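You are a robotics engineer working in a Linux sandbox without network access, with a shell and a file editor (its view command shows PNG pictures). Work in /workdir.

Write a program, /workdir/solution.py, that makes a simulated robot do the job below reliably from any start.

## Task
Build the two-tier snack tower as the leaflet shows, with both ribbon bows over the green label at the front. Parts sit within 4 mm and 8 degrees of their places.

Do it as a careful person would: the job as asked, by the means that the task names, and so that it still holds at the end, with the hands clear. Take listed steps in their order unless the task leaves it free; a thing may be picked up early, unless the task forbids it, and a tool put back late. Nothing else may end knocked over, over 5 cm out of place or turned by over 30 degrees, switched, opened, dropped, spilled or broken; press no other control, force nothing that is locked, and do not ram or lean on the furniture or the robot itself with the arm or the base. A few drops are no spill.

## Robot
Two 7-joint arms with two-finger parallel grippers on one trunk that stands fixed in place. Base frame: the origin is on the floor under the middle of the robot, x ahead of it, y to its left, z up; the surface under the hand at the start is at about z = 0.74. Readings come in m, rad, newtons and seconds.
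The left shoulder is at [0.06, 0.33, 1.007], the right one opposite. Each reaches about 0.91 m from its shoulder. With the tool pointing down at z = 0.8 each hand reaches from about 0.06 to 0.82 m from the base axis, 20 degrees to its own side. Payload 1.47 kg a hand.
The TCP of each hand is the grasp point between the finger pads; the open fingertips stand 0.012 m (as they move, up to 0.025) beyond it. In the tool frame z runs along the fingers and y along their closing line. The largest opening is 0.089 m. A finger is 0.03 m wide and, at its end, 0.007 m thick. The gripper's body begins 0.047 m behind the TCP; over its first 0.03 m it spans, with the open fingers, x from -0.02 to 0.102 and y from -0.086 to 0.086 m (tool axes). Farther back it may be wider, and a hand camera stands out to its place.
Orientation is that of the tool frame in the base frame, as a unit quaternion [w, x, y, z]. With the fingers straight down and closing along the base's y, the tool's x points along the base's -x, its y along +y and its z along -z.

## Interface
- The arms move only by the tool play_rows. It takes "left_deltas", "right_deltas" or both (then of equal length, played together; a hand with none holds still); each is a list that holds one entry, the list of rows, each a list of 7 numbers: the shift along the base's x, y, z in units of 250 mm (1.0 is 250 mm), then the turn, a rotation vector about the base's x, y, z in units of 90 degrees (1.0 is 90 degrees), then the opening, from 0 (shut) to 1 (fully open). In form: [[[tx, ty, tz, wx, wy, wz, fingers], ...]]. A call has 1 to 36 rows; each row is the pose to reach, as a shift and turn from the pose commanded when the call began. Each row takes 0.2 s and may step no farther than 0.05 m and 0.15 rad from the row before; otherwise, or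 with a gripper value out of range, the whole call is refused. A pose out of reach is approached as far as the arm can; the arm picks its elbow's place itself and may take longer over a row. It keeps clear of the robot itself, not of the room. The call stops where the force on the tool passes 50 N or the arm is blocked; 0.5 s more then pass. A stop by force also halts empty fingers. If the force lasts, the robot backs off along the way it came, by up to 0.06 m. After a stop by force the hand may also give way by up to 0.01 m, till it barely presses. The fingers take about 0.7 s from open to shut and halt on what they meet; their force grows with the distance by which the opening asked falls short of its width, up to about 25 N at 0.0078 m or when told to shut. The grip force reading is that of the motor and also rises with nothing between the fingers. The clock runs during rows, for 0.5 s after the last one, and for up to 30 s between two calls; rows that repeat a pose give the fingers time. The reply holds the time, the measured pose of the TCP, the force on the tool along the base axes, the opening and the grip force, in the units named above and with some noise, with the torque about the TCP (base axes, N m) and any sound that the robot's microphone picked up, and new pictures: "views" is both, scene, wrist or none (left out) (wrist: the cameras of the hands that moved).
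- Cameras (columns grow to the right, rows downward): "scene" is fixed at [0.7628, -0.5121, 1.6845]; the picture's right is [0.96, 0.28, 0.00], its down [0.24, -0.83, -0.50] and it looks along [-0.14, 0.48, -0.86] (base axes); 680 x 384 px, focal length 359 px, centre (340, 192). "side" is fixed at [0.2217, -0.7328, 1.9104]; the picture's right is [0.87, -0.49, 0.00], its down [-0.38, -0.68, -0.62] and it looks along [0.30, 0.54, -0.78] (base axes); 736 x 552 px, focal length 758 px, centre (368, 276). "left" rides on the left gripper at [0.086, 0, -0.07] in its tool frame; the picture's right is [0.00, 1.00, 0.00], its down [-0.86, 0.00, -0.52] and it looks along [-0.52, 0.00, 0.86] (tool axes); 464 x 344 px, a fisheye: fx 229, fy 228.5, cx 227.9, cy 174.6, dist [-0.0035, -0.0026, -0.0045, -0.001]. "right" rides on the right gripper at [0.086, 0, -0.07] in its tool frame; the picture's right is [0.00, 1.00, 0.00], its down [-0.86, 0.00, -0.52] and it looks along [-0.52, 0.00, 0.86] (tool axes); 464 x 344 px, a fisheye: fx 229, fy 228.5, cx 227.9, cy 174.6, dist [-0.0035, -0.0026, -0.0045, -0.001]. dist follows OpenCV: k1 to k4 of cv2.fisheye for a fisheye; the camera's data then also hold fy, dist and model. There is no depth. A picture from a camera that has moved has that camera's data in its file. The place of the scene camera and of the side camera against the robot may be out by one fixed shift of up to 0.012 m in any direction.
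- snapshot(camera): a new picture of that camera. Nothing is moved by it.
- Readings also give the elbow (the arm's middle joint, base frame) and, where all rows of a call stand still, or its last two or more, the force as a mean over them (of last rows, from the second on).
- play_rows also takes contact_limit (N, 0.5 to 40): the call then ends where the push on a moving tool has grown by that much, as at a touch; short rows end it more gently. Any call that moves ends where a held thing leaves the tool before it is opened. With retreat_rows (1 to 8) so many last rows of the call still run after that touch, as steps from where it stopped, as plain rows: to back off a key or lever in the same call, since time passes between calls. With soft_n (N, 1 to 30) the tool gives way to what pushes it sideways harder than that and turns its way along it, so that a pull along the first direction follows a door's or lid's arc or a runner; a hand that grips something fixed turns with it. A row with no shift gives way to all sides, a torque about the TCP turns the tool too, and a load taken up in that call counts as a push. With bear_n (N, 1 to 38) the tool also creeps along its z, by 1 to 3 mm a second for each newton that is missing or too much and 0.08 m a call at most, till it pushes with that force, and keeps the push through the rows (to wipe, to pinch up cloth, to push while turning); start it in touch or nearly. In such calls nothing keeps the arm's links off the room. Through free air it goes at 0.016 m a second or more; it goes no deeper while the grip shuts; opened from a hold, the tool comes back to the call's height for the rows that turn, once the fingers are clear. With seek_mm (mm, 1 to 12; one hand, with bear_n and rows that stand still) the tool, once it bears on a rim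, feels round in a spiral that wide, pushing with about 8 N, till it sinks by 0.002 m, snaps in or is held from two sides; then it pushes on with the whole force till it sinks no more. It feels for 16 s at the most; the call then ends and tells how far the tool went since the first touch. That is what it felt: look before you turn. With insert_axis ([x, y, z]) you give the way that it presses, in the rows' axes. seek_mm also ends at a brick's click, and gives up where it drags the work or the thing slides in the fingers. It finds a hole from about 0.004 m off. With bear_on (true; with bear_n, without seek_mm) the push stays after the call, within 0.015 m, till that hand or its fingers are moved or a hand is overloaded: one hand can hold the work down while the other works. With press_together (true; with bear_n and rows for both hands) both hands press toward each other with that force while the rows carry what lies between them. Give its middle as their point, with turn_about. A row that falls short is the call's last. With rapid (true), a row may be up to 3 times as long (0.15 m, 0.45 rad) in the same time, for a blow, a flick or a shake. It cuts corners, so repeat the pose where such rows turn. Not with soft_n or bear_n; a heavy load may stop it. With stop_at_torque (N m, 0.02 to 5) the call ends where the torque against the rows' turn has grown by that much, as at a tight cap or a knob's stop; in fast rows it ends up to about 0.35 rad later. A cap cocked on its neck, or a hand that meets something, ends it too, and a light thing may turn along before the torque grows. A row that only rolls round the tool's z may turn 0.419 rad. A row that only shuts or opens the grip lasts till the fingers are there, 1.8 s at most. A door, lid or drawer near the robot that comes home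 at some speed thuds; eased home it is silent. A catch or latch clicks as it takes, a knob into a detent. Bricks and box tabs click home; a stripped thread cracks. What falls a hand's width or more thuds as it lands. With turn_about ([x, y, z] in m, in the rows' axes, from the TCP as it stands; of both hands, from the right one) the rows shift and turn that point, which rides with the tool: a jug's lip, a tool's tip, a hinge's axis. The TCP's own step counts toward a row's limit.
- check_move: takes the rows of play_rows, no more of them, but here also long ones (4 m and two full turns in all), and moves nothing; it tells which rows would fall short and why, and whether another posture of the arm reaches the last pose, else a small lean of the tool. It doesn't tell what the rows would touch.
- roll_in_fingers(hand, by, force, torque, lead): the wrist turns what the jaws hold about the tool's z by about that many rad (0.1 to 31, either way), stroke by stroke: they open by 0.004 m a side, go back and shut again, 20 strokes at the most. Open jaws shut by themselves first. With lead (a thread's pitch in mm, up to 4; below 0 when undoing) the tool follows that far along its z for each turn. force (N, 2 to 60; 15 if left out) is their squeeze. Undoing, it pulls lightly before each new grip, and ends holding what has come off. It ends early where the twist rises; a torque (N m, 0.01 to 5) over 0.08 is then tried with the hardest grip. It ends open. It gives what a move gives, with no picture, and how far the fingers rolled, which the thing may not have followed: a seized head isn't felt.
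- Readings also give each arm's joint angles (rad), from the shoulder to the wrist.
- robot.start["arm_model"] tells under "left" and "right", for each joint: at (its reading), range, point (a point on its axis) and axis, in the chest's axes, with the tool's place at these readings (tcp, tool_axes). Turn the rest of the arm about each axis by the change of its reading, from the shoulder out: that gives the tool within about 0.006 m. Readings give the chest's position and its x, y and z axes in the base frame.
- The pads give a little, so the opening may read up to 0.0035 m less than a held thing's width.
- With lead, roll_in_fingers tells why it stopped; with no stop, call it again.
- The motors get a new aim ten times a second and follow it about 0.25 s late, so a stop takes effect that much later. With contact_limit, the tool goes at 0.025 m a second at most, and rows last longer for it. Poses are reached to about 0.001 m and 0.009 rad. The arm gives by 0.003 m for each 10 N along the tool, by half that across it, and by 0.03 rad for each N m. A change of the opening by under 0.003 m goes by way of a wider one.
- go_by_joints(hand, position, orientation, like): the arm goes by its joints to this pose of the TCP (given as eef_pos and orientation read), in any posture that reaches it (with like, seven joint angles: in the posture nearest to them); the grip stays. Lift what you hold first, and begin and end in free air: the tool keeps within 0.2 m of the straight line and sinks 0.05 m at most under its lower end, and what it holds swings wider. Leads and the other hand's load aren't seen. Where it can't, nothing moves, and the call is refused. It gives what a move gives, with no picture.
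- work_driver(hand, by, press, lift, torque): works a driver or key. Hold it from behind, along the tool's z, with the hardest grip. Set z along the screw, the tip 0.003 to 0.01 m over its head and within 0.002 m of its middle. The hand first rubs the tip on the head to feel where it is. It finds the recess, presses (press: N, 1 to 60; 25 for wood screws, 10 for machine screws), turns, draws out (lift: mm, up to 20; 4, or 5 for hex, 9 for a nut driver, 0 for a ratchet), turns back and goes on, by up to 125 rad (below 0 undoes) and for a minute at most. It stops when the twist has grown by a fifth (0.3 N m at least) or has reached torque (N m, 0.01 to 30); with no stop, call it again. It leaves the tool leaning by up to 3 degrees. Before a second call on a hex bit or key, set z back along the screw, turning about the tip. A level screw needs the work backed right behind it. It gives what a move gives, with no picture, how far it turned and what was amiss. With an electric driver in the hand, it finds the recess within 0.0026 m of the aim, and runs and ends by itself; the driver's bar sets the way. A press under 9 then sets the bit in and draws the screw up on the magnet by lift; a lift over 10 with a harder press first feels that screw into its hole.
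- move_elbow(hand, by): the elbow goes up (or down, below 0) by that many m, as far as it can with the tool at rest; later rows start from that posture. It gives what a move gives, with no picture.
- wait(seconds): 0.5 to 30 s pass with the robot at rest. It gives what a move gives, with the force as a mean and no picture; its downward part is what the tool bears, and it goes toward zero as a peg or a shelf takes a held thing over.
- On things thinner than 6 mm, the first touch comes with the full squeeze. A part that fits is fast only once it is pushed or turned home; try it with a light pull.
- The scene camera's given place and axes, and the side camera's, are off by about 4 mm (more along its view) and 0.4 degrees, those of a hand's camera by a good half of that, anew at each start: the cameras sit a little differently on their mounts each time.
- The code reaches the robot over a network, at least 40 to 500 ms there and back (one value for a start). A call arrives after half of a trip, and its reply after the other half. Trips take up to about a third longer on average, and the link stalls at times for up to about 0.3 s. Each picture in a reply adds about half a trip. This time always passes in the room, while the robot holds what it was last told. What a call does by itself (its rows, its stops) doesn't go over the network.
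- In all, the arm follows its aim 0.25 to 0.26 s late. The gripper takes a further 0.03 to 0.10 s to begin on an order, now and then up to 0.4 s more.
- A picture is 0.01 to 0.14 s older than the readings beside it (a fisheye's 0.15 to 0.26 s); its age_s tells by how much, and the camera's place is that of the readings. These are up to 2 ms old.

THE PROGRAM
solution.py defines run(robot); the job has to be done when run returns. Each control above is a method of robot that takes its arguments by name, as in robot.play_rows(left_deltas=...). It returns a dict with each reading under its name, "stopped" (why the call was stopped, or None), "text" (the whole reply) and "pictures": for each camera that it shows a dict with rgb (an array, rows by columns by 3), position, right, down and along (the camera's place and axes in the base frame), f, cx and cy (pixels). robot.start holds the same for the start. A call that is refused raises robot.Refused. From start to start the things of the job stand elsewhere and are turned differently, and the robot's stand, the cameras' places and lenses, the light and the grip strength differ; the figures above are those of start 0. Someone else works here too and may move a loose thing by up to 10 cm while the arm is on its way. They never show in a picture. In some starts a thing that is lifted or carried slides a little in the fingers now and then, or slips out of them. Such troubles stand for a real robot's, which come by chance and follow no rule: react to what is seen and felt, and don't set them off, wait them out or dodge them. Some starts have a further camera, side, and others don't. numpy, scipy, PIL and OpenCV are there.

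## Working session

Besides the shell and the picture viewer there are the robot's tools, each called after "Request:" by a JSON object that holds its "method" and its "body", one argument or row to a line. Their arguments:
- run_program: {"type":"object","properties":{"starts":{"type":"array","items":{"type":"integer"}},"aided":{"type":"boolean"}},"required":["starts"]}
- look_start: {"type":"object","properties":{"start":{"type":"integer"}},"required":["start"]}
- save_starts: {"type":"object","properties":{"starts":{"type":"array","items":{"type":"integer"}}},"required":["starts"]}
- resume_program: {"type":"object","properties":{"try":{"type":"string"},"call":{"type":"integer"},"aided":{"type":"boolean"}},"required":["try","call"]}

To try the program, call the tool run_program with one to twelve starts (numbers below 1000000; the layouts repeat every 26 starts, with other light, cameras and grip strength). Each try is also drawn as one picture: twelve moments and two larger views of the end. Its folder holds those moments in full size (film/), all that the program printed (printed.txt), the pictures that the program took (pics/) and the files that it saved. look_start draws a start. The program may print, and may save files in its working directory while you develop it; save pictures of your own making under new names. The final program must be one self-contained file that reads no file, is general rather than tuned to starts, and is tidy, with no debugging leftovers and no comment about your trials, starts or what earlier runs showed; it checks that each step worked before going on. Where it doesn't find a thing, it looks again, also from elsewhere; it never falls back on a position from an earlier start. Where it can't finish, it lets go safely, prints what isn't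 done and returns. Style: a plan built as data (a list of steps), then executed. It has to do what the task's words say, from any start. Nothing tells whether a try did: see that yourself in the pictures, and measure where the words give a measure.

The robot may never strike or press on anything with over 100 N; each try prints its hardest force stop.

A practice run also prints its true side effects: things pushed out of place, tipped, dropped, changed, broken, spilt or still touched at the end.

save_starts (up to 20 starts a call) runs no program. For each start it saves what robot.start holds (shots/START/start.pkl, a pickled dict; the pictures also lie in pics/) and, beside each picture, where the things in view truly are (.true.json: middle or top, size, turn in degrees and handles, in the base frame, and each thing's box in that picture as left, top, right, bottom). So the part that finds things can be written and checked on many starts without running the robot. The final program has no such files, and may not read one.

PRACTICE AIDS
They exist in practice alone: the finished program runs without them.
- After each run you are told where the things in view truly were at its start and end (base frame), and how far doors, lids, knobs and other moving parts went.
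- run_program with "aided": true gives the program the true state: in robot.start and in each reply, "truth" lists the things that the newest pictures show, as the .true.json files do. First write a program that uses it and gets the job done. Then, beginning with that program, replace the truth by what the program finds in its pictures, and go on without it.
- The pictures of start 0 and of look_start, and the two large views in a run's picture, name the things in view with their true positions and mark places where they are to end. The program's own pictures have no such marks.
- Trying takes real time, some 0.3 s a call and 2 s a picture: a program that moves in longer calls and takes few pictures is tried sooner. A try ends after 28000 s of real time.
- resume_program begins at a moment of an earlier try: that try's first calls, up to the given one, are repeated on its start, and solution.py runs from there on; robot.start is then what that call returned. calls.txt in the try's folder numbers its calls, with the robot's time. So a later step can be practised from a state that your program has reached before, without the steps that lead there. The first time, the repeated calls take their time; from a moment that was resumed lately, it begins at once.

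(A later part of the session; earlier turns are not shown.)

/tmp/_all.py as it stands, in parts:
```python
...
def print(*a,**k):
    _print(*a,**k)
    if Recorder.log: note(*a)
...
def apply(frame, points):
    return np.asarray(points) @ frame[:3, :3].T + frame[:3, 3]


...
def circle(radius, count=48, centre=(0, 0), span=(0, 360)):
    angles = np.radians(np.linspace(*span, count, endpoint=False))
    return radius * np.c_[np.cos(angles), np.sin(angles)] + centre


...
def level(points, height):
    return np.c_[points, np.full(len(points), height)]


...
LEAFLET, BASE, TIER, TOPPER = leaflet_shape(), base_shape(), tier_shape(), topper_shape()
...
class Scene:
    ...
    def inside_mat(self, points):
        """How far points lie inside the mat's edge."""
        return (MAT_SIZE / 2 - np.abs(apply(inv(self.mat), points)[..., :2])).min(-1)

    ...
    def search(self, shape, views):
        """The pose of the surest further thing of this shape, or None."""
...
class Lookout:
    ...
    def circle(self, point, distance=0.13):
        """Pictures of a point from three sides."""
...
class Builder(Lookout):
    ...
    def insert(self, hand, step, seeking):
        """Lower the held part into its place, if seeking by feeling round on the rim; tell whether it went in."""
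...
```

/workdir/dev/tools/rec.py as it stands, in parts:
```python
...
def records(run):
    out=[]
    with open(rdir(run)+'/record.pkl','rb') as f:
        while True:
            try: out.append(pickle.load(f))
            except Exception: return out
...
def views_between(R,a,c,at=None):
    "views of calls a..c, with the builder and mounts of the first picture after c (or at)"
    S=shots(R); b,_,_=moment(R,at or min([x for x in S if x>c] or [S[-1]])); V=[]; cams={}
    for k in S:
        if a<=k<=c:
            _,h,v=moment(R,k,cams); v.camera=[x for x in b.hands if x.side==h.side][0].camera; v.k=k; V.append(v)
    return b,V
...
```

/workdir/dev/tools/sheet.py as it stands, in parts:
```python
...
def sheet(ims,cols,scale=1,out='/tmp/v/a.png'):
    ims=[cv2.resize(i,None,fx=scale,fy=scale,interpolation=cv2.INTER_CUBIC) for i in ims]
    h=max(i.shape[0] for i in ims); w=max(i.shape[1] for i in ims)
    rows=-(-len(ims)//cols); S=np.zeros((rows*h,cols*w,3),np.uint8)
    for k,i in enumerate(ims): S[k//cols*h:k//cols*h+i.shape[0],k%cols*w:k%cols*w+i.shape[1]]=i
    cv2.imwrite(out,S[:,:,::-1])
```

```bash
cd /workdir/dev; cat p6_scene.py; cat tools/rec.py | head -70
```

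```text
# ---------------------------------------------------------------- what stands where

STOCK = {BASE: 1, TIER: 1, LARGE_HOOP: 1, SMALL_HOOP: 1, GREEN_PACK: 4, BROWN_PACK: 4, TOFFEE: 4, TOPPER: 1, COLUMN: 1}
TABLE_SPAN = np.array([(-0.41, 0.365), (-0.76, 0.67)])
NOTHING = np.zeros((0, 17))

# How high above the table a fallen thing lies on these parts of the tower.
LEDGES = {BASE: BASE_TOP, COLUMN: 0.106, TIER: 0.130, TOFFEE: 0.186}


class Trouble(Exception):
    """A step went wrong in a way that a fresh look may put right."""


class Blocked(Trouble):
    """An arm did not get to where it was sent."""


@dataclass(eq=False)
class Thing:
    """A thing on the table. Once it is in its place, `step` is the step that put it there."""
    shape: Shape
    frame: np.ndarray
    step: object = None

    @property
    def solids(self):
        return placed(self.frame, self.shape.solids)

    @property
    def middle(self):
        return apply(self.frame, self.shape.middle)


def spun(frame, angles):
    return np.array([frame @ turn(Z, angle) for angle in angles])


def fits(shape, frame, place, slack=1.0):
    """Whether a part sits in its place as closely as the task asks, with a little to spare."""
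    distance, angle = apart(frame @ pose(shape.middle), place @ pose(shape.middle))
    return distance < 0.0037 * slack and angle < 7 * slack


def lettering(shape, frame, views):
    """Above zero where the lettered half of a pack's faces is the upper one in its frame."""
    thick, wide, tall = shape.size
    across, along = np.meshgrid(np.array([-0.36, -0.3, -0.24, 0.24, 0.3, 0.36]) * wide, np.linspace(0.04, 0.96, 46) * tall)
    vote = 0.0
    for view in views:
        sight = apply(inv(frame), view.eye[:3, 3]) - shape.middle
        face = np.dstack([np.full(across.shape, np.sign(sight[0]) * thick / 2), across, along])
        columns, rows = np.moveaxis(view.project(apply(frame, face)), -1, 0)
        shown = np.isin(sample(view.labels, columns, rows, UNSEEN, cv2.INTER_NEAREST), shape.colours)
        if shown.mean() > 0.9 and abs(unit(sight)[0]) > 0.3:
            red = np.log(sample(view.image, columns, rows)[..., 0] + 10.0).mean(1)
            ink = np.abs(red - ndimage.gaussian_filter1d(red, 3, mode="nearest"))
            vote += (ink[25:-2].sum() - ink[2:-25].sum()) * abs(sight[0]) / np.linalg.norm(sight) ** 3
    return vote


class Scene:
    """The mat and the things on the table, as the pictures have shown them."""

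    def __init__(self, plan):
        self.plan, self.mat = plan, None
        self.things, self.carried = [], []
        self.rng = np.random.default_rng(0)

    def all(self, *shapes):
        return [thing for thing in self.things if thing.shape in shapes]

    def one(self, shape):
        if not self.all(shape):
            raise Trouble(f"the {shape.name} is not in sight")
        return self.all(shape)[0]

    def loose(self, *shapes):
        return [thing for thing in self.all(*shapes) if thing.step is None]

    def missing(self):
        return [shape for shape, count in STOCK.items() if len(self.all(shape)) + self.carried.count(shape) < count]

    def solids(self, *but):
        return np.vstack([NOTHING] + [thing.solids for thing in self.things if thing not in but])

    def room(self):
        """Table, mat and the two walls."""
        (near, far), (right, left) = TABLE_SPAN
        return placed(self.mat, [block((near, far), (right, left), (-0.1, 0)),
                                 block(*np.outer(MAT_SIZE / 2 + 0.003, (-1, 1)), (-0.05, MAT_TOP - TABLE)),
                                 block((far, far + 0.2), (-1, 1), (0, 1.5)), block((-1, 1), (left, left + 0.2), (0, 1.5))])

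    def inside_mat(self, points):
        """How far points lie inside the mat's edge."""
        return (MAT_SIZE / 2 - np.abs(apply(inv(self.mat), points)[..., :2])).min(-1)

    def ground(self, points):
        return np.where(self.inside_mat(points) > 0, MAT_TOP, TABLE)

    def on_table(self, points):
        local = apply(inv(self.mat), points)[..., :2]
        return ((local > TABLE_SPAN[:, 0]) & (local < TABLE_SPAN[:, 1])).all(-1)

    def on_tower(self, point):
        return any(np.linalg.norm((point - base.middle)[:2]) < BASE.radius for base in self.all(BASE))

    def tower(self):
        return [thing for thing in self.things if thing.step or thing.shape is BASE]

    def seated(self, shape):
        return next((thing for thing in self.all(shape) if thing.step), None)

    def move_tower(self, part, frame):
        """Move the whole tower so that one of its parts has this frame."""
        change = frame @ inv(part.frame)
        for thing in self.tower():
            thing.frame = change @ thing.frame

    def open_steps(self):
        return [step for step in self.plan if step.host and not any(thing.step is step for thing in self.things)]

    def place(self, step):
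        """The pose that a step's part is to have; None while what bears it is not in its own place."""
        hosts = [thing for thing in self.all(step.host) if thing.step or thing.shape is BASE]
        return hosts[0].frame @ step.offset if hosts else None

    def recognise(self):
        """Mark the loose things that sit in a step's place."""
        for step in self.plan:
            if step in self.open_steps() and (place := self.place(step)) is not None:
                for thing, symmetry in itertools.product(self.loose(step.shape), step.shape.symmetries):
                    if fits(step.shape, thing.frame @ symmetry, place):
                        thing.frame, thing.step = thing.frame @ symmetry, step
                        break

    def find_mat(self, views):
        maps = [evidence(view.labels, MAT.colours) for view in views]
        frames = np.array([shift(x, y, TABLE) for x in np.arange(0.35, 0.9, 0.02) for y in np.arange(-0.4, 0.4, 0.02)])
        frame = frames[coverage(MAT.patches, frames, views, maps)[0].argmax()]
        self.mat = climb(MAT, frame, views, maps, (0.02, 0.02, 0, 0, 0, 0), self.rng)[0]

    def find_leaflet(self, views):
        starts = [self.mat @ shift(x, y) for x in (0.18, 0.21) for y in np.arange(-0.12, 0.13, 0.03)]
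        best = max((fit(LEAFLET, start, views, (0.01, 0.01, 0, 0, 0, 0.03), reach=12) for start in starts),
                   key=lambda result: result.support)
        note("leaflet", (inv(self.mat) @ best.frame)[:3, 3], heading(best.frame), best.support)  #dbg
        self.things = [Thing(LEAFLET, best.frame)] + [thing for thing in self.things if thing.shape is not LEAFLET]

    def maps(self, shape, views, known=()):
        """The evidence for a shape in each view, without that which other things or known solids account for."""
        rivals = list(known)
        for thing in self.things:
            if set(thing.shape.colours) & set(shape.colours):
                gilt = shape.colours == (YELLOW,) and thing.frame[2, 2] > 0.9 and thing.shape.gilt
                rivals += list(placed(thing.frame, gilt or thing.shape.solids))
        out = [evidence(view.labels, shape.colours) for view in views]
        return [np.where(view.outline(rivals, 2), np.minimum(weights, 0) * 0.3, weights) for view, weights in zip(views, out)]

    def at_rest(self, shape, frame):
        """The level pose on the table that the frame is close to, if there is one."""
        middle = apply(frame, shape.middle)
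        for rest in shape.rests:
            up = rest[2, :3] * (np.sign(frame[2, :3] @ rest[2, :3]) if shape in BOXES else 1)
            slant = np.cross(frame[:3, :3] @ up, Z)
            height = self.ground(middle) + apply(rest, shape.middle)[2]
            if frame[2, :3] @ up > math.cos(math.radians(9)) and abs(middle[2] - height) < 0.0065:
                spin = unit(slant) * math.asin(np.linalg.norm(slant))
                return nudged(frame, shape.middle, np.r_[0, 0, height - middle[2], spin])[0]
        return None

    def refine(self, shape, frame, views, others):
        """Fit the edges: level on the table where that suits them, else freely."""
        free = fit(shape, frame, views, FREE_SPREAD, others)
        rest = self.at_rest(shape, frame)
        rest = self.at_rest(shape, free.frame) if rest is None else rest
        if rest is None or shape is TOPPER:
            return free
        rested = fit(shape, rest, views, LEVEL_SPREAD, others)
        return rested if rested.support > 0.75 * free.support - 0.05 else free

    def resting(self, shape, views, maps):
        """Rough poses, with their scores, at which the shape rests on the table or on the tower."""
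        found, others = [], np.vstack([self.solids(*self.all(STAND)), self.room()[2:]])
        towers = self.all(BASE)
        ledges = {LEDGES[thing.shape] for thing in self.tower() if thing.shape in LEDGES}
        for rest, height in itertools.product(shape.rests, (0, *sorted(ledges))):
            frames = guesses(shape, shift(z=height) @ rest, views, maps, self.ground, 4000, self.rng)
            middles = frames[:, :3, :3] @ shape.middle + frames[:, :3, 3]
            frames = frames[np.linalg.norm((middles - towers[0].middle)[:, :2], axis=1) < 0.12 if height else self.on_table(middles)]
            frames = frames[np.argsort(-coverage(shape.patches, frames, views, maps)[0])[:60]]
            frames = frames[clearance(placed(frames, shape.solids), others) > -0.014]
            for _ in range(2):
                if len(frames):
                    found.append(climb(shape, frames[0], views, maps, (0.008, 0.008, 0, 0, 0, 0.5), self.rng))
                    frames = frames[np.abs(frames - frames[0]).max((1, 2)) > 0.3]
        return found

    def leaning(self, shape, views, maps):
        """Rough poses, with their scores, at which the shape may have come to a halt in any attitude."""
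        frames, others = tumbled(shape, views, maps, 6000, self.rng), np.vstack([self.solids(), self.room()])
        frames = frames[np.argsort(-coverage(shape.patches, frames, views, maps)[0])[:200]]
        frames = frames[clearance(placed(frames, shape.solids), others) > -0.025][:8]
        found = [climb(shape, frame, views, maps, (0.01, 0.01, 0.01, 0.25, 0.25, 0.25), self.rng, 12) for frame in frames]
        return [pair for pair in found if -0.014 < clearance(placed([pair[0]], shape.solids), others)[0] < 0.008]

    def find_bow(self, shape, frame, views):
        """A hoop's pose, right side up and spun so that its knot covers the most colour outside of its band."""
        frame = frame if frame[2, 2] > 0 else frame @ shift(z=shape.size[2]) @ turn(X, 180)
        frame = fit(shape, frame, views, FREE_SPREAD, self.solids()).frame
        frames, maps = spun(frame, range(0, 360, 2)), self.maps(shape, views, placed(frame, shape.solids[:-1]))
        knot = shape.patches[np.hypot(*shape.patches[:, :2].T) > shape.size[0] / 2 + 0.002]
        return frames[coverage(knot, frames, views, maps)[0].argmax()]

    def starts(self, shape, found, views, maps):
        """Poses to fit from: the best of some rough ones, and what their colours alone cannot tell from those."""
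        found.sort(key=lambda pair: -pair[1])
        frames = [frame for frame, score in found if score > max(0.3 * found[0][1], 30)][:6]
        if not frames:
            return []
        if shape in HOOPS:
            return spun(self.find_bow(shape, frames[0], views), range(-15, 16, 5))
        if shape in (BASE, TIER):
            attitudes = {round(frame[2, 2]): frame for frame, _ in found[::-1]}
            return [max((fit(shape, start, views, 2 * np.array(LEVEL_SPREAD), self.solids(), 10)
                         for start in spun(frame, range(0, 90, 15))), key=lambda result: result.support).frame
                    for frame in attitudes.values()]
        tilted = frames[:2] + [frames[0] @ turn(Z, 180)] * (shape is TOPPER)
        spread = (0.006, 0.006, 0.008, 0.25, 0.25, 0.2)
        return frames + [climb(shape, frame, views, maps, spread, self.rng, 10)[0] for frame in tilted]

    def search(self, shape, views):
        """The pose of the surest further thing of this shape, or None."""
        maps, found = self.maps(shape, views), []
        steps = [step for step in self.open_steps() if step.shape is shape]
        places = [self.place(step) for step in steps + [step.makeshift for step in steps] if step]
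        results = [fit(shape, place, views, SEATED_SPREAD, self.solids()) for place in places if place is not None]
        for guess in (self.resting, self.leaning)[:1 + (shape is not BASE)]:
            starts = self.starts(shape, guess(shape, views, maps), views, maps)
            for result in results + [self.refine(shape, start, views, self.solids()) for start in starts]:
                (score,), (area,) = coverage(shape.patches, result.frame, views, maps)
                if score > max(150, 0.5 * area) and result.support > max(0.3, 1.1 - score / area):
                    found.append((score / area + result.support + 0.15 * math.log(score), result))
            best = max(found, key=lambda pair: pair[0])[1] if found else None
            if best: note("search", shape.name, guess.__name__, apply(best.frame, shape.middle), best.frame[2, 2], round(max(w for w, _ in found), 2), round(best.support, 2))  #dbg
            if best and (best.support > 0.7 or not self.on_tower(apply(best.frame, shape.middle))):
                break
        return best and best.frame

    def complete(self, views):
        """Add the missing things that the views show."""
        for shape in self.missing():
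            while shape in self.missing() and (frame := self.search(shape, views)) is not None:
                self.things.append(Thing(shape, frame))
                self.orient(self.things[-1], views)
                self.recognise()

    def orient(self, thing, views):
        """Settle a new thing's front or top, and the stand that an upright topper must be in."""
        if thing.shape is BASE:
            sides = spun(thing.frame, range(0, 360, 90))
            maps = [(view.labels == GREEN) - 1.0 * np.isin(view.labels, (PAPER, WHITE)) for view in views]
            thing.frame = sides[coverage(LABEL.patches, sides, views, maps)[0].argmax()]
        elif thing.shape is TOPPER and thing.frame[2, 2] > 0.9 and thing.frame[2, 3] < MAT_TOP + 0.05:
            foot = pose(np.r_[thing.frame[:2, 3], self.ground(thing.frame[:3, 3])]) @ turn(Z, heading(thing.frame))
            self.things = [other for other in self.things if other.shape is not STAND] + [Thing(STAND, foot)]
        elif thing.shape in SNACKS and lettering(thing.shape, thing.frame, views) < (-1.5 if thing.frame[2, 2] > 0.9 else 0):
            note("flip", thing.shape.name, thing.middle, lettering(thing.shape, thing.frame, views))  #dbg
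            thing.frame = thing.frame @ shift(z=thing.shape.size[2]) @ turn(X, 180)

    def review(self, views, others):
        """The loose things and unbound snacks of which the views show neither colour nor edges where they were."""
        gone, bound = [], [hoop.step.host for hoop in self.all(*HOOPS) if hoop.step]
        for thing in [thing for thing in self.all(*STOCK)
                      if not thing.step or (thing.shape in SNACKS and thing.step.host not in bound)]:
            hiding = np.vstack([self.solids(thing), others])
            right, wrong = presence(thing.shape, thing.frame, views, hiding)
            allowed = max(450, 3 * right) if thing.step else max(120, 0.4 * right)
            if wrong > allowed and not (thing.shape is BASE and BASE in bound):
                result = fit(thing.shape, thing.frame, views, SEATED_SPREAD, hiding)
                if result.support < 0.52:
                    note("gone", thing.shape.name, thing.middle, round(right), round(wrong), result.support, result.count)  #dbg
                    gone.append(thing)
        return gone

    def follow(self, views, others):
        """Fit the tower anew by its top tier; tell whether the views bear it out or show too little to say."""
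        top = self.seated(TIER) or self.one(BASE)
        hiding = np.vstack([self.solids(top), others])
        result = fit(top.shape, top.frame, views, np.array(SEATED_SPREAD if top.step else LEVEL_SPREAD) / 2, hiding)
        if result.support < 0.75:
            rival = fit(top.shape, top.frame, views, 2 * np.array(LEVEL_SPREAD), hiding, reach=14)
            result = rival if rival.support > result.support + 0.2 else result
        note("follow", top.shape.name, (result.frame - top.frame)[:3, 3] * 1e3, apart(result.frame, top.frame)[1], result.support, result.count)  #dbg
        if result.support > 0.7 and result.count > 35:
            self.move_tower(top, result.frame)
        return result.support > 0.45 or result.count <= 20

    def match_tower(self, views):
        """Slide and turn the whole tower to where its parts cover their colours best, if its edges bear that out."""
        base, tower = self.one(BASE), self.tower()
        maps = {thing.shape: [evidence(view.labels, thing.shape.colours) for view in views] for thing in tower}
        before = base.frame
        for scale in np.geomspace(1, 0.04, 7):
            changes = self.rng.normal(size=(300, 6)) * (0.05, 0.05, 0, 0, 0, 0.2) * scale
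            changes[0] = 0
            moves = nudged(base.frame, BASE.middle, changes) @ inv(base.frame)
            scores = sum(coverage(thing.shape.patches, moves @ thing.frame, views, maps[thing.shape])[0] for thing in tower)
            self.move_tower(base, moves[scores.argmax()] @ base.frame)
        note("match", (base.frame - before)[:3, 3] * 1e3, heading(base.frame))  #dbg
        if not self.follow(views, NOTHING):
            self.move_tower(base, before)

    def find_tower(self, views):
        """Look for a base that has been moved. Its load goes with it."""
        base, tower, things = self.one(BASE), self.tower(), self.things
        self.things = [thing for thing in things if thing not in tower]
        frame, self.things = self.search(BASE, views), things
        if frame is None:
            self.match_tower(views)
        else:
            alike = spun(frame, range(0, 360, 45 if tower[1:] else 90))
            self.move_tower(base, min(alike, key=lambda turned: apart(turned, base.frame)[1]))

    def update(self, views):
        """Follow the tower, forget the things that have left their places and look for all that is missing."""
        if self.all(BASE) and (self.one(BASE) in self.review(views, NOTHING) or not self.follow(views, NOTHING)):
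            self.find_tower(views)
        gone = self.review(views, NOTHING)
        self.things = [thing for thing in self.things if thing not in gone or thing.shape is BASE]
        self.complete(views)
        self.recognise()


import sys; sys.path.insert(0,'/workdir/dev')
from env import *
import env
def rdir(run): return glob.glob(f'/workdir/runs/{run}*')[0] if not os.path.isdir(f'/workdir/runs/{run}') else f'/workdir/runs/{run}'
def records(run):
    out=[]
    with open(rdir(run)+'/record.pkl','rb') as f:
        while True:
            try: out.append(pickle.load(f))
            except Exception: return out
def decode(r):
    r=dict(r)
    if r.get('pictures'): r['pictures']={k:{**p,'rgb':cv2.imdecode(p['rgb'],1)} for k,p in r['pictures'].items()}
    return r
class Stop(BaseException): pass
class Replay:
    class Refused(Exception): pass
    def __init__(s,R,until=10**9): s.R=R; s.k=0; s.until=until; s.start=decode(R[0][2])
    def __getattr__(s,name):
        def call(**a):
            s.k+=1
            if s.k>=len(s.R) or s.k>s.until or s.R[s.k][0]!=name: raise Stop(f'{s.k} {name}')
            r=s.R[s.k][2]
            if 'refused' in r: raise s.Refused(r['refused'])
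            return decode(r)
        return call
def moment(R,k,cams=None):
    "builder with the state at call k, its hand and view"
    r=decode(R[k][2]); st=r['_state']; Recorder.count=k
    class Rb: start={**decode(R[0][2]),**r}
    b=Builder(Rb); b.scene.mat=st['mat']; b.scene.things=[Thing(SHAPES[n],f,PLAN[i+1] if i else None) for n,f,i in st['things']]
    for h in b.hands:
        m,held=st['hands'][h.side]; h.camera.mount=m; h.held=held and Thing(SHAPES[held[0]],held[1]); h.opening=h.width
    side=[x for x in r['pictures'] if x in('left','right')][0]; h=[x for x in b.hands if x.side==side][0]
    if cams is not None: h.camera.mat,h.camera.wood=cams.get(side,(h.camera.mat,h.camera.wood))
    v=View(r['pictures'][side],h.camera,[*placed(h.tool,HOUSING[:2]+fingers(h.width)),*b.other(h).solids()[0]])
    if cams is not None: cams[side]=(h.camera.mat,h.camera.wood)
    return b,h,v
def shots(R): return [k for k,x in enumerate(R) if '_state' in x[2] and set(x[2]['pictures'])&{'left','right'}]
def views_between(R,a,c,at=None):
    "views of calls a..c, with the builder and mounts of the first picture after c (or at)"
    S=shots(R); b,_,_=moment(R,at or min([x for x in S if x>c] or [S[-1]])); V=[]; cams={}
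    for k in S:
        if a<=k<=c:
            _,h,v=moment(R,k,cams); v.camera=[x for x in b.hands if x.side==h.side][0].camera; v.k=k; V.append(v)
    return b,V
def overlay(b,h,v,k=2):
    items=[(t.shape,t.frame) for t in b.scene.things]+([(h.held.shape,h.tool@h.held.frame)] if h.held else [])
    im=cv2.resize(v.image,None,fx=k,fy=k,interpolation=cv2.INTER_CUBIC)
    for i,(sh,f) in enumerate(items):
        oth=np.vstack([np.zeros((0,17))]+[placed(g,s2.solids) for j,(s2,g) in enumerate(items) if j!=i])
        e=visible_edges(sh,f,v,oth)
        if len(e):
            for q in (v.project(apply(f,e[:,:3]))+.5)*k-.5: cv2.circle(im,tuple((q*4).round().astype(int).tolist()),4,(255,0,255),-1,cv2.LINE_AA,2)
    return im
def show(run,ks,k=1.5,labels=True,cols=2):
    R=records(run); S=shots(R); ims=[]
    for c in ks:
        c=max(x for x in S if x<=c); b,h,v=moment(R,c); im=overlay(b,h,v,k); cv2.putText(im,str(c),(5,20),0,.7,(255,255,255),2); ims.append(im)
        if labels: ims.append(cv2.resize(PAL[v.labels],None,fx=k,fy=k,interpolation=cv2.INTER_NEAREST))
    sheet(ims,cols)
if __name__=='__main__':
    if sys.argv[1]=='redo':
        R=records(sys.argv[2]); os.chdir(rdir(sys.argv[2]))
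        try: run(Replay(R))
        except Stop as e: print('stop',e)
    else: show(sys.argv[1],[int(a) for a in sys.argv[2:] if a!='-n'],labels='-n' not in sys.argv)
```

```bash
cd /workdir/dev; cat p7_hand.py
```

```text
# ---------------------------------------------------------------- moving a hand

HIGHEST_WAY = 1.3

# The robot halts an arm that comes about this near to the other one.
ARMS_APART = 0.045


class Link:
    """The robot with its newest readings."""

    def __init__(self, robot):
        self.robot, self.state = robot, robot.start

    def call(self, control, **arguments):
        try:
            self.state = getattr(self.robot, control)(**arguments)
        except self.robot.Refused as refusal:
            note("refused", refusal)  #dbg
            raise Blocked(f"the robot refused a move ({refusal})") from refusal
        return self.state


def between(start, end, parts):
    """The poses at these parts of the straight way from one pose to another."""
    spin = Rotation.from_matrix(end[:3, :3] @ start[:3, :3].T).as_rotvec()
    return [pose(start[:3, 3] + part * (end[:3, 3] - start[:3, 3]), Rotation.from_rotvec(part * spin).as_matrix() @ start[:3, :3])
            for part in parts]


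def line(stops, step):
    """Poses at most a step apart along straight lines through the stops, without the first."""
    out = []
    for start, end in zip(stops, stops[1:]):
        distance, angle = apart(start, end)
        count = max(1, math.ceil(distance / step), math.ceil(angle / 7.5))
        out += between(start, end, np.arange(1, count + 1) / count)
    return out


class Hand:
    """One arm with its gripper and camera.

    `held` is the thing in the fingers, with its pose in the tool's frame. `shunned` are poses that
    the arm did not get to.
    """

    def __init__(self, link, side):
        self.link, self.side = link, side
        self.arm, self.camera = Arm(link.state, side), Camera()
        self.aim, self.opening, self.held, self.shunned = self.tool, FULL_OPENING, None, []
        self.home = pose(self.arm.shoulder + (0.21, 0, 0.02)) @ POINTING_DOWN
        self.parked = self.bulk(self.arm.solve(self.home)[0], 0.005)

    def read(self, name):
        return np.array(self.link.state[f"{self.side}_{name}"])

    @property
    def tool(self):
        return pose(self.read("eef_pos"), Rotation.from_quat(np.roll(self.read("orientation"), -1)).as_matrix())

    @property
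    def joints(self):
        return self.read("joint angles")

    @property
    def width(self):
        return float(self.read("gripper_width"))

    @property
    def load(self):
        return self.held.solids if self.held else NOTHING

    def solids(self, joints=None):
        """Links, gripper and load at joint angles (n, 7), or as they stand."""
        tools, links = self.arm.forward(self.joints[None] if joints is None else joints)
        return np.concatenate([links, placed(tools, [*HOUSING, *fingers(self.width), *self.load])], 1)

    def bulk(self, joints, spare):
        """What the other arm keeps off, if it leaves some room to spare."""
        return grown(np.vstack([self.solids(joints)[0], self.arm.foot]), ARMS_APART - spare)

    def shuns(self, tools, nearness):
        """For each tool pose, how many of the poses near it the arm did not get to."""
        return sum((np.abs((tools - target)[:, :3] * [1, 1, 1, 3]).max((1, 2)) < nearness for target in self.shunned),
                   np.zeros(len(tools)))

    def check_hold(self):
        if self.held and self.width < 0.006:
            name, self.held = self.held.shape.name, None
            raise Trouble(f"the {name} slipped out of the fingers")

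    def glide(self, *targets, opening=None, step=0.03, rest=0, **options):
        """Go along straight lines through the targets; tell whether the last one was reached."""
        self.opening = self.opening if opening is None else float(np.clip(opening, 0, FULL_OPENING))
        poses = line([self.aim, *(targets or [self.aim])], step)
        poses += poses[-1:] * rest
        for first in range(0, len(poses), 36):
            rows = [np.r_[(frame[:3, 3] - self.aim[:3, 3]) / 0.25,
                          Rotation.from_matrix(frame[:3, :3] @ self.aim[:3, :3].T).as_rotvec() / (np.pi / 2),
                          self.opening / FULL_OPENING].tolist() for frame in poses[first:first + 36]]
            reply = self.link.call("play_rows", **{f"{self.side}_deltas": [rows]}, **options)
            if not self.arrive(poses[first:first + 36][-1], reply):
                return False
        return True

    def arrive(self, target, reply):
        reached = not reply["stopped"] and apart(self.tool, target)[0] < 0.007
        if not reached: note("short", self.side, (self.tool - target)[:3, 3], str(reply["stopped"])[:90], self.read("force"))  #dbg
        if not reached and not reply["stopped"]:
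            self.shunned.append(target)
        way = (target - self.aim)[:3, 3]
        part = np.clip((self.tool - self.aim)[:3, 3] @ way / (way @ way + 1e-12), 0, 1)
        (stop,) = between(self.aim, target, [1 if reached else part])
        distance, angle = apart(stop, self.tool)
        self.aim = stop if reached or (distance < 0.003 and angle < 2) else self.tool
        self.check_hold()
        return reached

    def bear(self, shifts, **options):
        """Keep a light downward push through some shifts of the tool."""
        rows = [[*(shift / 0.25).tolist(), 0, 0, 0, self.opening / FULL_OPENING] for shift in shifts]
        self.link.call("play_rows", **{f"{self.side}_deltas": [rows]}, bear_n=5, insert_axis=[0, 0, -1], **options)
        note("bear", self.link.state["text"][:330].replace("\n", " ").split("clock")[0][:70], str(self.link.state["stopped"])[30:90], self.read("force"))  #dbg
        self.aim = self.tool
        self.check_hold()

    def seek(self):
        """Bear down on a rim and feel round for the way in."""
        self.bear(np.zeros((5, 3)), seek_mm=4)

    def rub(self, move):
        """Bear down while moving along."""
        self.bear(np.outer(np.linspace(-0.2, 1, 30).clip(0), move))

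    def legs(self, start, goal):
        """Postures that part a move by the joints so that the tool does not bulge and a load does not swing far."""
        postures = np.linspace(start, goal, 11)
        tools = self.arm.forward(postures)[0]
        straight = np.array(between(tools[0], tools[-1], np.linspace(0, 1, 11)))
        if (np.linalg.norm((tools - straight)[:, :3, 3], axis=1).max() > 0.15
                or tools[:, 2, 3].min() < straight[:, 2, 3].min() - 0.04
                or (self.held and np.linalg.norm((tools - straight)[:, 2, :3], axis=1).max() > 0.2)):
            return self.legs(start, postures[5]) + self.legs(postures[5], goal)
        return [goal]

    def creep(self, target, joints):
        """Follow a move by the joints in short rows, for as long as the elbow keeps to it; tell whether that was to the end."""
        postures = np.linspace(self.joints, joints, 2 + int(np.abs(joints - self.joints).max() / 0.25))[1:]
        for tool, posture in zip([*self.arm.forward(postures)[0][:-1], target], postures):
            if not self.glide(tool, rest=1) or np.linalg.norm(np.diff(self.solids([posture, self.joints])[:, 1, :3], axis=0)) > 0.07:
                self.shunned.append(target)
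                return False
        return True

    def swing(self, target, joints):
        """Go to a pose by the joints, or by rows where that is refused; tell whether the posture came out as asked."""
        postures = self.legs(self.joints, joints)
        for tool, posture in zip([*self.arm.forward(postures)[0][:-1], target], postures):
            orientation = np.roll(Rotation.from_matrix(tool[:3, :3]).as_quat(), 1)
            try:
                reached = self.arrive(tool, self.link.call(
                    "go_by_joints", hand=self.side, position=tool[:3, 3].tolist(),
                    orientation=orientation.tolist(), like=posture.tolist()))
            except Blocked:
                reached = self.creep(tool, posture)
                note("by rows", reached, self.joints, posture)  #dbg
            if np.abs(self.joints - posture).max() > 0.4: note("posture", self.joints, posture)  #dbg
            if not reached or np.abs(self.joints - posture).max() > 0.7:
                return False
        return True

    def effort(self, start, goal):
        """The cost of a move by the joints. With a load, it is high near the wrist's singularity."""
        joints = np.linspace(start, goal, 30)
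        joints = joints[np.abs(joints[:, 5]) < 0.8]
        awkward = self.held and len(joints) and self.arm.agility(joints).min() < 0.03
        return np.abs(goal - start).max() + 0.5 + 4 * bool(awkward)

    def gaps(self, joints, obstacles):
        """For postures (n, 7): the room to the obstacles, and that between the arm's far half and its own foot."""
        solids = self.solids(joints)
        return np.c_[clearance(solids, obstacles), clearance(solids[:, 2:], [self.arm.foot])]

    def way_is_clear(self, start, goal, obstacles):
        gaps = self.gaps(np.linspace(start, goal, 3 + int(np.abs(goal - start).max() / 0.06)), obstacles)
        return (gaps >= np.minimum(0.015, gaps[[0, -1]].min(0) - 0.002)).all()

    def vias(self, target, joints, obstacles):
        """Postures to go by: over the middle of the way, near home, above both ends and with the wrist untwisted."""
        here = self.aim[:3, 3]
        middle = pose(np.r_[(here + target[:3, 3])[:2] / 2 * [0.8, 1], max(here[2], target[2, 3], 1.0) + 0.06])
        solved, more = [self.arm.solve([middle @ POINTING_DOWN, shift(0.12, 0, 0.08) @ self.home])], []
        for frame, posture in ((self.aim, self.joints), (target, joints)):
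            inward = unit(self.arm.shoulder - frame[:3, 3]) * [0.08, 0.08, 0]
            solved.append(self.arm.solve([pose(0.06 * Z) @ frame, pose(inward + 0.07 * Z) @ frame], posture))
            more.append(posture - [0, 0.3, 0, 0, 0, 0, 0])
            if self.held and posture[5] < 0.2:
                more.append(more[-1] * [1, 1, 1, 1, 0, 1, 0.5])
        postures = np.array(more + [posture for found in solved for posture, cost in zip(*found) if np.isfinite(cost)])
        tools = self.arm.forward(postures)[0]
        free = self.gaps(postures, obstacles).min(1) > 0.008
        return postures[free & (tools[:, 2, 3] < HIGHEST_WAY) & (self.shuns(tools, 0.03) == 0)]

    def way(self, target, joints, obstacles):
        """The poses and postures along the easiest free way to a pose; none if there is no such way."""
        postures = np.array([self.joints, joints, *self.vias(target, joints, obstacles)])
        stops = [self.aim, target, *self.arm.forward(postures[2:])[0]]
        routes = [list(zip((0, *via), (*via, 1)))
                  for count in range(4) for via in itertools.permutations(range(2, len(stops)), count)]
        effort = functools.cache(lambda a, b: self.effort(postures[a], postures[b]))
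        clear = functools.cache(lambda a, b: self.way_is_clear(postures[a], postures[b], obstacles))
        routes.sort(key=lambda legs: sum(effort(*leg) for leg in legs))
        legs = next((legs for legs in routes if all(clear(*leg) for leg in legs)), [])
        return [(stops[end], postures[end]) for _, end in legs]

    def travel(self, target, joints, obstacles):
        """Go to a pose through free air, if possible in the given posture."""
        if np.abs(joints - self.joints).max() < 0.03 and apart(self.aim, target)[0] < 0.001:
            return
        for _ in range(3):
            way = self.way(target, joints, obstacles)
            if all(self.swing(tool, posture) for tool, posture in way):
                break
        if np.abs(self.aim - target).max() > 0.002:
            self.shunned.append(target)
            raise Blocked(f"the {self.side} arm found no free way")

    def bearing(self, point):
        return math.degrees(math.atan2(*(point - self.arm.shoulder)[1::-1]))

    def look(self, *robot):
        """Stand still for a moment and take a picture; `robot` are further solids of the robot that it may show."""
        self.glide(views="wrist")
        gripper = placed(self.tool, HOUSING[:2] + fingers(self.width))
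        return View(self.link.state["pictures"][self.side], self.camera, [*gripper, *robot])
```

```bash
cd /workdir/dev/tools; cat > /tmp/q1.py <<'E'
import sys; sys.path.insert(0,'/workdir/dev/tools')
from rec import *
ims=[]
for run,a,c in (('030_start41',473,479),('030_start46',381,387)):
    R=records(run); b,V=views_between(R,a,c)
    print(run,[v.k for v in V], b.scene.mat[:3,3])
    for v in V[:3]: ims.append(v.image)
sheet(ims,3)
E
python3 /tmp/q1.py; cd /workdir; grep -n -i "tier" runs/030_start41/notes.txt | sed -n 1,200p | tail -30 | cut -c1-170
```

```text
030_start41 [475, 477, 479] [0.6182 0.1401 0.74  ]
030_start46 [383, 385, 387] [ 0.6164 -0.0607  0.74  ]
285:[511] STEP set the upper tier on the column 1.24e+03
286:[511] Trouble, set the upper tier on the column: no grip on the upper tier was found.
288:[517] search upper tier resting [ 0.4636 -0.0088  0.782 ] -0.641 3.21 0.94
289:[517] STEP set the upper tier on the column 1.26e+03
290:[517] Trouble, set the upper tier on the column: no grip on the upper tier was found.
292:[523] search upper tier resting [ 0.4635 -0.0086  0.7821] -0.642 3.18 0.91
293:[523] STEP set the upper tier on the column 1.28e+03
294:[523] Trouble, set the upper tier on the column: no grip on the upper tier was found.
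296:[529] search upper tier resting [ 0.4636 -0.0087  0.7819] -0.641 3.19 0.92
297:[529] STEP set the upper tier on the column 1.3e+03
298:[529] Trouble, set the upper tier on the column: no grip on the upper tier was found.
300:[535] search upper tier resting [ 0.4635 -0.0087  0.7823] -0.64 3.19 0.92
301:[535] STEP set the upper tier on the column 1.32e+03
302:[535] Trouble, set the upper tier on the column: no grip on the upper tier was found.
304:[541] search upper tier resting [ 0.4636 -0.0087  0.7824] -0.64 3.19 0.92
305:[541] STEP set the upper tier on the column 1.36e+03
306:[541] Trouble, set the upper tier on the column: no grip on the upper tier was found.
308:[547] search upper tier resting [ 0.4634 -0.0086  0.7821] -0.641 3.2 0.92
309:[547] STEP set the upper tier on the column 1.41e+03
310:[547] Trouble, set the upper tier on the column: no grip on the upper tier was found.
312:[553] search upper tier resting [ 0.4636 -0.0086  0.7819] -0.642 3.2 0.93
313:[553] STEP set the upper tier on the column 1.45e+03
314:[553] Trouble, set the upper tier on the column: no grip on the upper tier was found.
316:[559] search upper tier resting [ 0.4635 -0.0085  0.7819] -0.641 3.2 0.93
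317:[560] Not done: set the upper tier on the column.
318:[560] Not done: put a toffee bar at the back of the upper tier.
319:[560] Not done: put a toffee bar at the right of the upper tier.
320:[560] Not done: put a toffee bar at the left of the upper tier.
321:[560] Not done: put a toffee bar at the front of the upper tier.
325:[560] TRUTH 16 [(('toffee bar', 0.46, 0.62), 90), (('card column', 0.59, 0.13), 180), (('upper tier', 0.46, -0.01), 130)]
```

View /tmp/v/a.png

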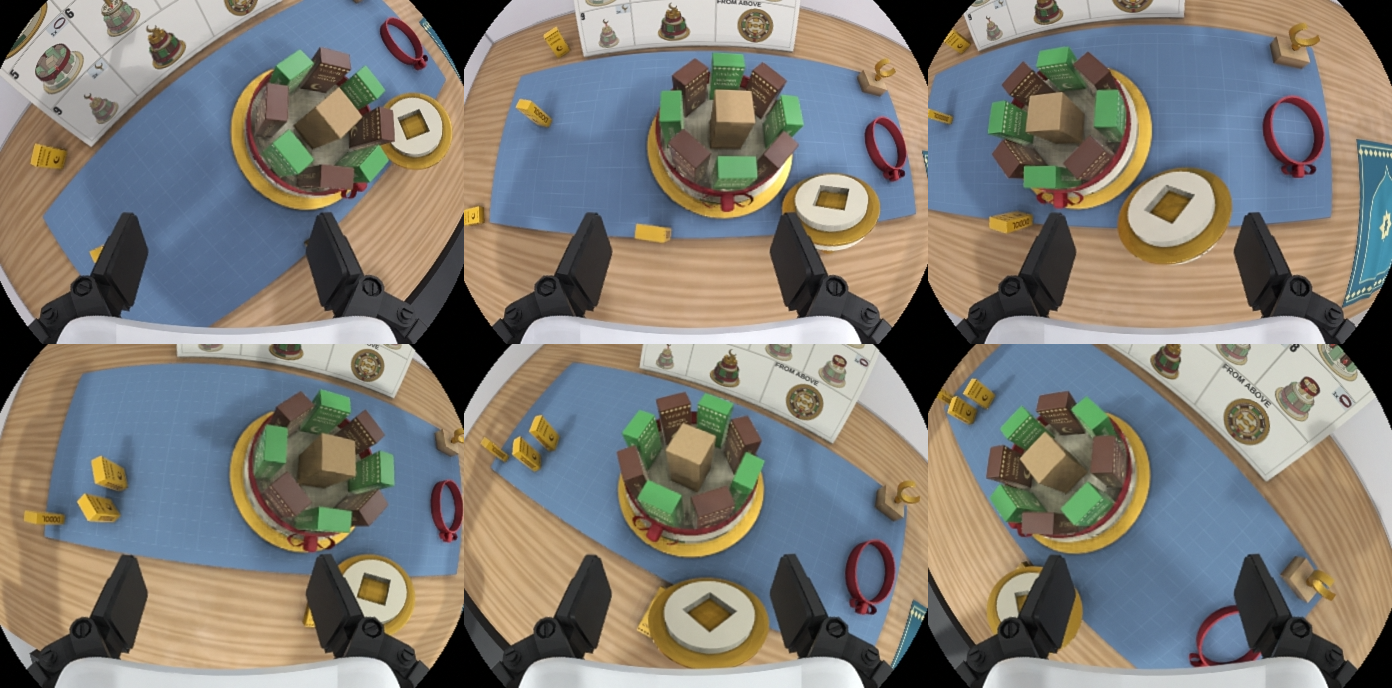

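```bash
cd /workdir; grep -h "fetch.*upper tier" runs/*/notes.txt | awk '{for(i=1;i<=NF;i++) if($i=="slant" && $(i+1)>33) print}' | cut -c1-140 | head; grep -H "TRUTH.*upper tier" runs/*/notes.txt | cut -c1-200 | tail -8; grep -H "search upper tier.* -0\.[4-7]" runs/*/notes.txt | awk -F: '!s[$1]++' | cut -c1-150
cat > /tmp/q2.py <<'E'
import sys; sys.path.insert(0,'/workdir/dev/tools')
from rec import *
for run,a,c in (('030_start41',473,479),('030_start46',381,387)):
    R=records(run); b,V=views_between(R,a,c)
    b.scene.things=[t for t in b.scene.things if t.shape is not TIER]
    f=b.scene.search(TIER,V); print(np.round(f,3))
    for nm,p in (('post',circle(0.013,64)),('white',circle(0.058,64)),('gold',circle(0.066,64))):
        z={'post':0.1,'white':0.032,'gold':0.014}[nm]
        P=apply(f,level(p,z)); q=P[P[:,2].argmin()]; print(nm,q.round(4),b.scene.inside_mat(q).round(3))
E
python3 /tmp/q2.py | cut -c1-150
```

```text
[544] fetch right upper tier [ 0.3275 -0.1884  0.7785] slant 62 0.026 0.01 2.08
[317] fetch left upper tier [ 0.5486 -0.2022  0.7875] slant 62 0.026 0.01 1.16
[314] fetch right upper tier [ 0.4199 -0.0774  0.7785] slant 61.8 0.026 0.01 2.65
[334] fetch right upper tier [ 0.4201 -0.0779  0.7787] slant 61.7 0.026 0.01 2.61
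[367] fetch left upper tier [ 0.473  -0.0707  0.7808] slant 38.8 0.026 0.01 1.77
[395] fetch right upper tier [ 0.4743 -0.0702  0.78  ] slant 63.1 0.026 0.01 5.05
[422] fetch right upper tier [ 0.4099 -0.0211  0.7785] slant 62 0.026 0.01 1.52
[332] fetch left upper tier [ 0.3832 -0.1501  0.7785] slant 34 0.026 0.01 0.967
[352] fetch left upper tier [0.3609 0.0621 0.7785] slant 62 0.026 0.01 1.81
[301] fetch right upper tier [ 0.3584 -0.1109  0.7785] slant 62 0.026 0.01 1.93
runs/021_start53/notes.txt:[981] TRUTH 16 [(('card column', 0.63, 0.03), 180), (('upper tier', 0.52, -0.09), 126)]
runs/021_start64/notes.txt:[1041] TRUTH 16 [(('upper tier', 0.52, -0.16), 124)]
runs/021_start72/notes.txt:[1060] TRUTH 16 [(('chocolate wafer pack', 0.55, -0.01), 180), (('chocolate wafer pack', 0.55, -0.11), 180), (('toffee bar', 0.41, -0.1), 90), (('upper tier', 0.68, -0.29), 
runs/021_start73/notes.txt:[956] TRUTH 16 [(('toffee bar', 0.7, 0.53), 90), (('upper tier', 0.66, -0.18), 124)]
runs/030_start41/notes.txt:[560] TRUTH 16 [(('toffee bar', 0.46, 0.62), 90), (('card column', 0.59, 0.13), 180), (('upper tier', 0.46, -0.01), 130)]
runs/022_start46/notes.txt:[544] search upper tier resting [ 0.3275 -0.1884  0.7785] -0.56 2.8 0.79
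runs/022_start59/notes.txt:[317] search upper tier resting [ 0.5486 -0.2022  0.7875] -0.559 3.15 0.91
runs/022_start64/notes.txt:[314] search upper tier resting [ 0.4199 -0.0774  0.7785] -0.548 3.08 0.92
runs/022_start69/notes.txt:[359] search upper tier resting [ 0.4724 -0.0716  0.7818] -0.644 3.29 0.94
runs/022_start73/notes.txt:[332] search upper tier resting [ 0.3832 -0.1501  0.7785] -0.559 2.5 0.62
runs/030_start26/notes.txt:[301] search upper tier resting [ 0.3584 -0.1109  0.7785] -0.559 2.96 0.82
runs/030_start28/notes.txt:[340] search upper tier resting [ 0.4792 -0.3149  0.7875] -0.554 3.19 0.88
runs/030_start38/notes.txt:[313] search upper tier resting [ 0.4448 -0.1056  0.7832] -0.46 2.97 0.81
runs/030_start41/notes.txt:[479] search upper tier resting [ 0.4629 -0.0091  0.7814] -0.646 3.19 0.86
runs/030_start46/notes.txt:[387] search upper tier resting [ 0.417  -0.1705  0.7819] -0.643 3.13 0.98
runs/030_start47/notes.txt:[371] search upper tier resting [ 0.3545 -0.107   0.7785] -0.559 2.53 0.6
[479] search upper tier resting [ 0.4629 -0.0091  0.7814] -0.646 3.19 0.86
[[ 0.676 -0.262 -0.688  0.497]
 [-0.614 -0.717 -0.33   0.007]
 [-0.407  0.645 -0.646  0.814]
 [ 0.     0.     0.     1.   ]]
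post [ 0.4362 -0.0222  0.7391] -0.022
white [0.5097 0.0117 0.7487] 0.051
gold [0.5268 0.0197 0.7543] 0.069
[387] search upper tier resting [ 0.417  -0.1705  0.7819] -0.643 3.13 0.98
[[ 0.708 -0.143 -0.691  0.452]
 [-0.486 -0.809 -0.331 -0.154]
 [-0.512  0.57  -0.643  0.814]
 [ 0.     0.     0.     1.   ]]
post [ 0.3897 -0.1829  0.7398] -0.067
white [ 0.4619 -0.1462  0.749 ] 0.005
gold [ 0.4788 -0.1377  0.7545] 0.022
```

```bash
cd /workdir; grep -n "" runs/030_start46/notes.txt | awk -F'[][]' '$2>=380 && $2<=470' | cut -d: -f2- | cut -c1-150 | head -40; sed -n 1,200p dev/p5_fit.py | grep -n "def \|SPREAD" 
```

```text
[380] short right [-0.0001 -0.0004 -0.0002] the held thing left the tool [ 0.3 -0.4 -0.5]
[380] Trouble, set the upper tier on the column: the upper tier slipped out of the fingers.
[387] gone toffee bar [ 0.4095 -0.1049  0.748 ] 769 560 0.51 102
[387] follow base [0.34 0.3  0.  ] 0.416 0.737 118
[387] gone toffee bar [ 0.4095 -0.1049  0.748 ] 769 560 0.51 102
[387] search upper tier resting [ 0.417  -0.1705  0.7819] -0.643 3.13 0.98
[393] follow base [0.72 0.23 0.  ] 0.335 0.851 74
[393] missing ['toffee bar']
[415] follow base [-1.14 -0.7   0.  ] 0.156 0.621 269
[415] search toffee bar resting [ 0.4095 -0.1045  0.748 ] 2.22e-16 2.59 0.88
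[415] flip toffee bar [ 0.4095 -0.1045  0.748 ] -5.58
[415] STEP set the upper tier on the column 900
[415] Trouble, set the upper tier on the column: no grip on the upper tier was found.
[422] follow base [3.21 3.4  0.  ] 0.415 0.732 82
[422] search upper tier resting [ 0.4195 -0.17    0.7785] -0.559 2.67 0.42
[422] STEP set the upper tier on the column 942
[422] fetch right upper tier [ 0.4195 -0.17    0.7785] slant 63.6 0.026 0.01 10.3
[427] track upper tier [ 1.  -1.1  0. ] 1.09 0.526 95
[427] Trouble, set the upper tier on the column: the upper tier cannot be gripped as planned.
[436] follow base [-0.28  0.28  0.  ] 0.424 0.812 80
[436] STEP set the upper tier on the column 976
[436] fetch right upper tier [ 0.4201 -0.1703  0.7785] slant 34 0.026 0.01 5.77
[440] track upper tier [-0.92  0.93  0.  ] 0.927 0.4 235
[440] Trouble, set the upper tier on the column: the upper tier looks different from close by.
[447] follow base [0.06 0.15 0.  ] 0.0587 0.825 80
[447] search upper tier resting [ 0.418  -0.1679  0.7796] -0.575 2.7 0.47
[447] STEP set the upper tier on the column 1e+03
[447] Trouble, set the upper tier on the column: no grip on the upper tier was found.
[453] follow base [-0.61  0.27  0.  ] 0.0162 0.861 79
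[453] search upper tier resting [ 0.4181 -0.1685  0.7797] -0.576 2.69 0.45
[453] STEP set the upper tier on the column 1.04e+03
[453] fetch right upper tier [ 0.4181 -0.1685  0.7797] slant 35.2 0.026 0.01 6.08
[456] track upper tier [ 1.81 -1.15 -0.77] 1.48 0.373 233
[456] Trouble, set the upper tier on the column: the upper tier looks different from close by.
[464] follow base [ 0.62 -0.32  0.  ] 0.0449 0.817 82
[464] search upper tier resting [ 0.4182 -0.1685  0.78  ] -0.573 2.66 0.43
[464] STEP set the upper tier on the column 1.07e+03
[464] fetch right upper tier [ 0.4182 -0.1685  0.78  ] slant 34.9 0.026 0.01 5.98
[467] track upper tier [ 1.27 -0.83 -0.75] 1.04 0.386 233
[467] Trouble, set the upper tier on the column: the upper tier looks different from close by.
3:LEVEL_SPREAD = (0.005, 0.005, 0, 0, 0, 0.1)
4:FREE_SPREAD = (0.005, 0.005, 0.005, 0.1, 0.1, 0.1)
5:SEATED_SPREAD = (0.002, 0.002, 0.001, 0.02, 0.02, 0.04)
6:HELD_SPREAD = (0.002, 0.0007, 0.0015, 0.006, 0.03, 0.006)
10:def nudged(frame, middle, changes, axes=np.eye(3)):
20:def coverage(patches, frames, views, maps):
44:def guesses(shape, rest, views, maps, ground, count, rng):
65:def tumbled(shape, views, maps, count, rng):
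81:def climb(shape, frame, views, maps, spread, rng, rounds=7, axes=np.eye(3)):
94:def visible_edges(shape, frame, view, others):
112:def edge_normals(view, edges, frame):
118:def find_edges(view, pixels, normals, reach, colours, outline):
145:def fit(shape, frame, views, spread=LEVEL_SPREAD, others=(), reach=5, pivot=None, mount_spread=(0,) * 6):
188:def fit_held(shape, frame, tool, view, others, rng):
191:    pads, spread = tool @ shift(z=0.012), np.array(HELD_SPREAD) * (1, play, 1, play, 1, play ** 2)
194:    def merit(result):
```

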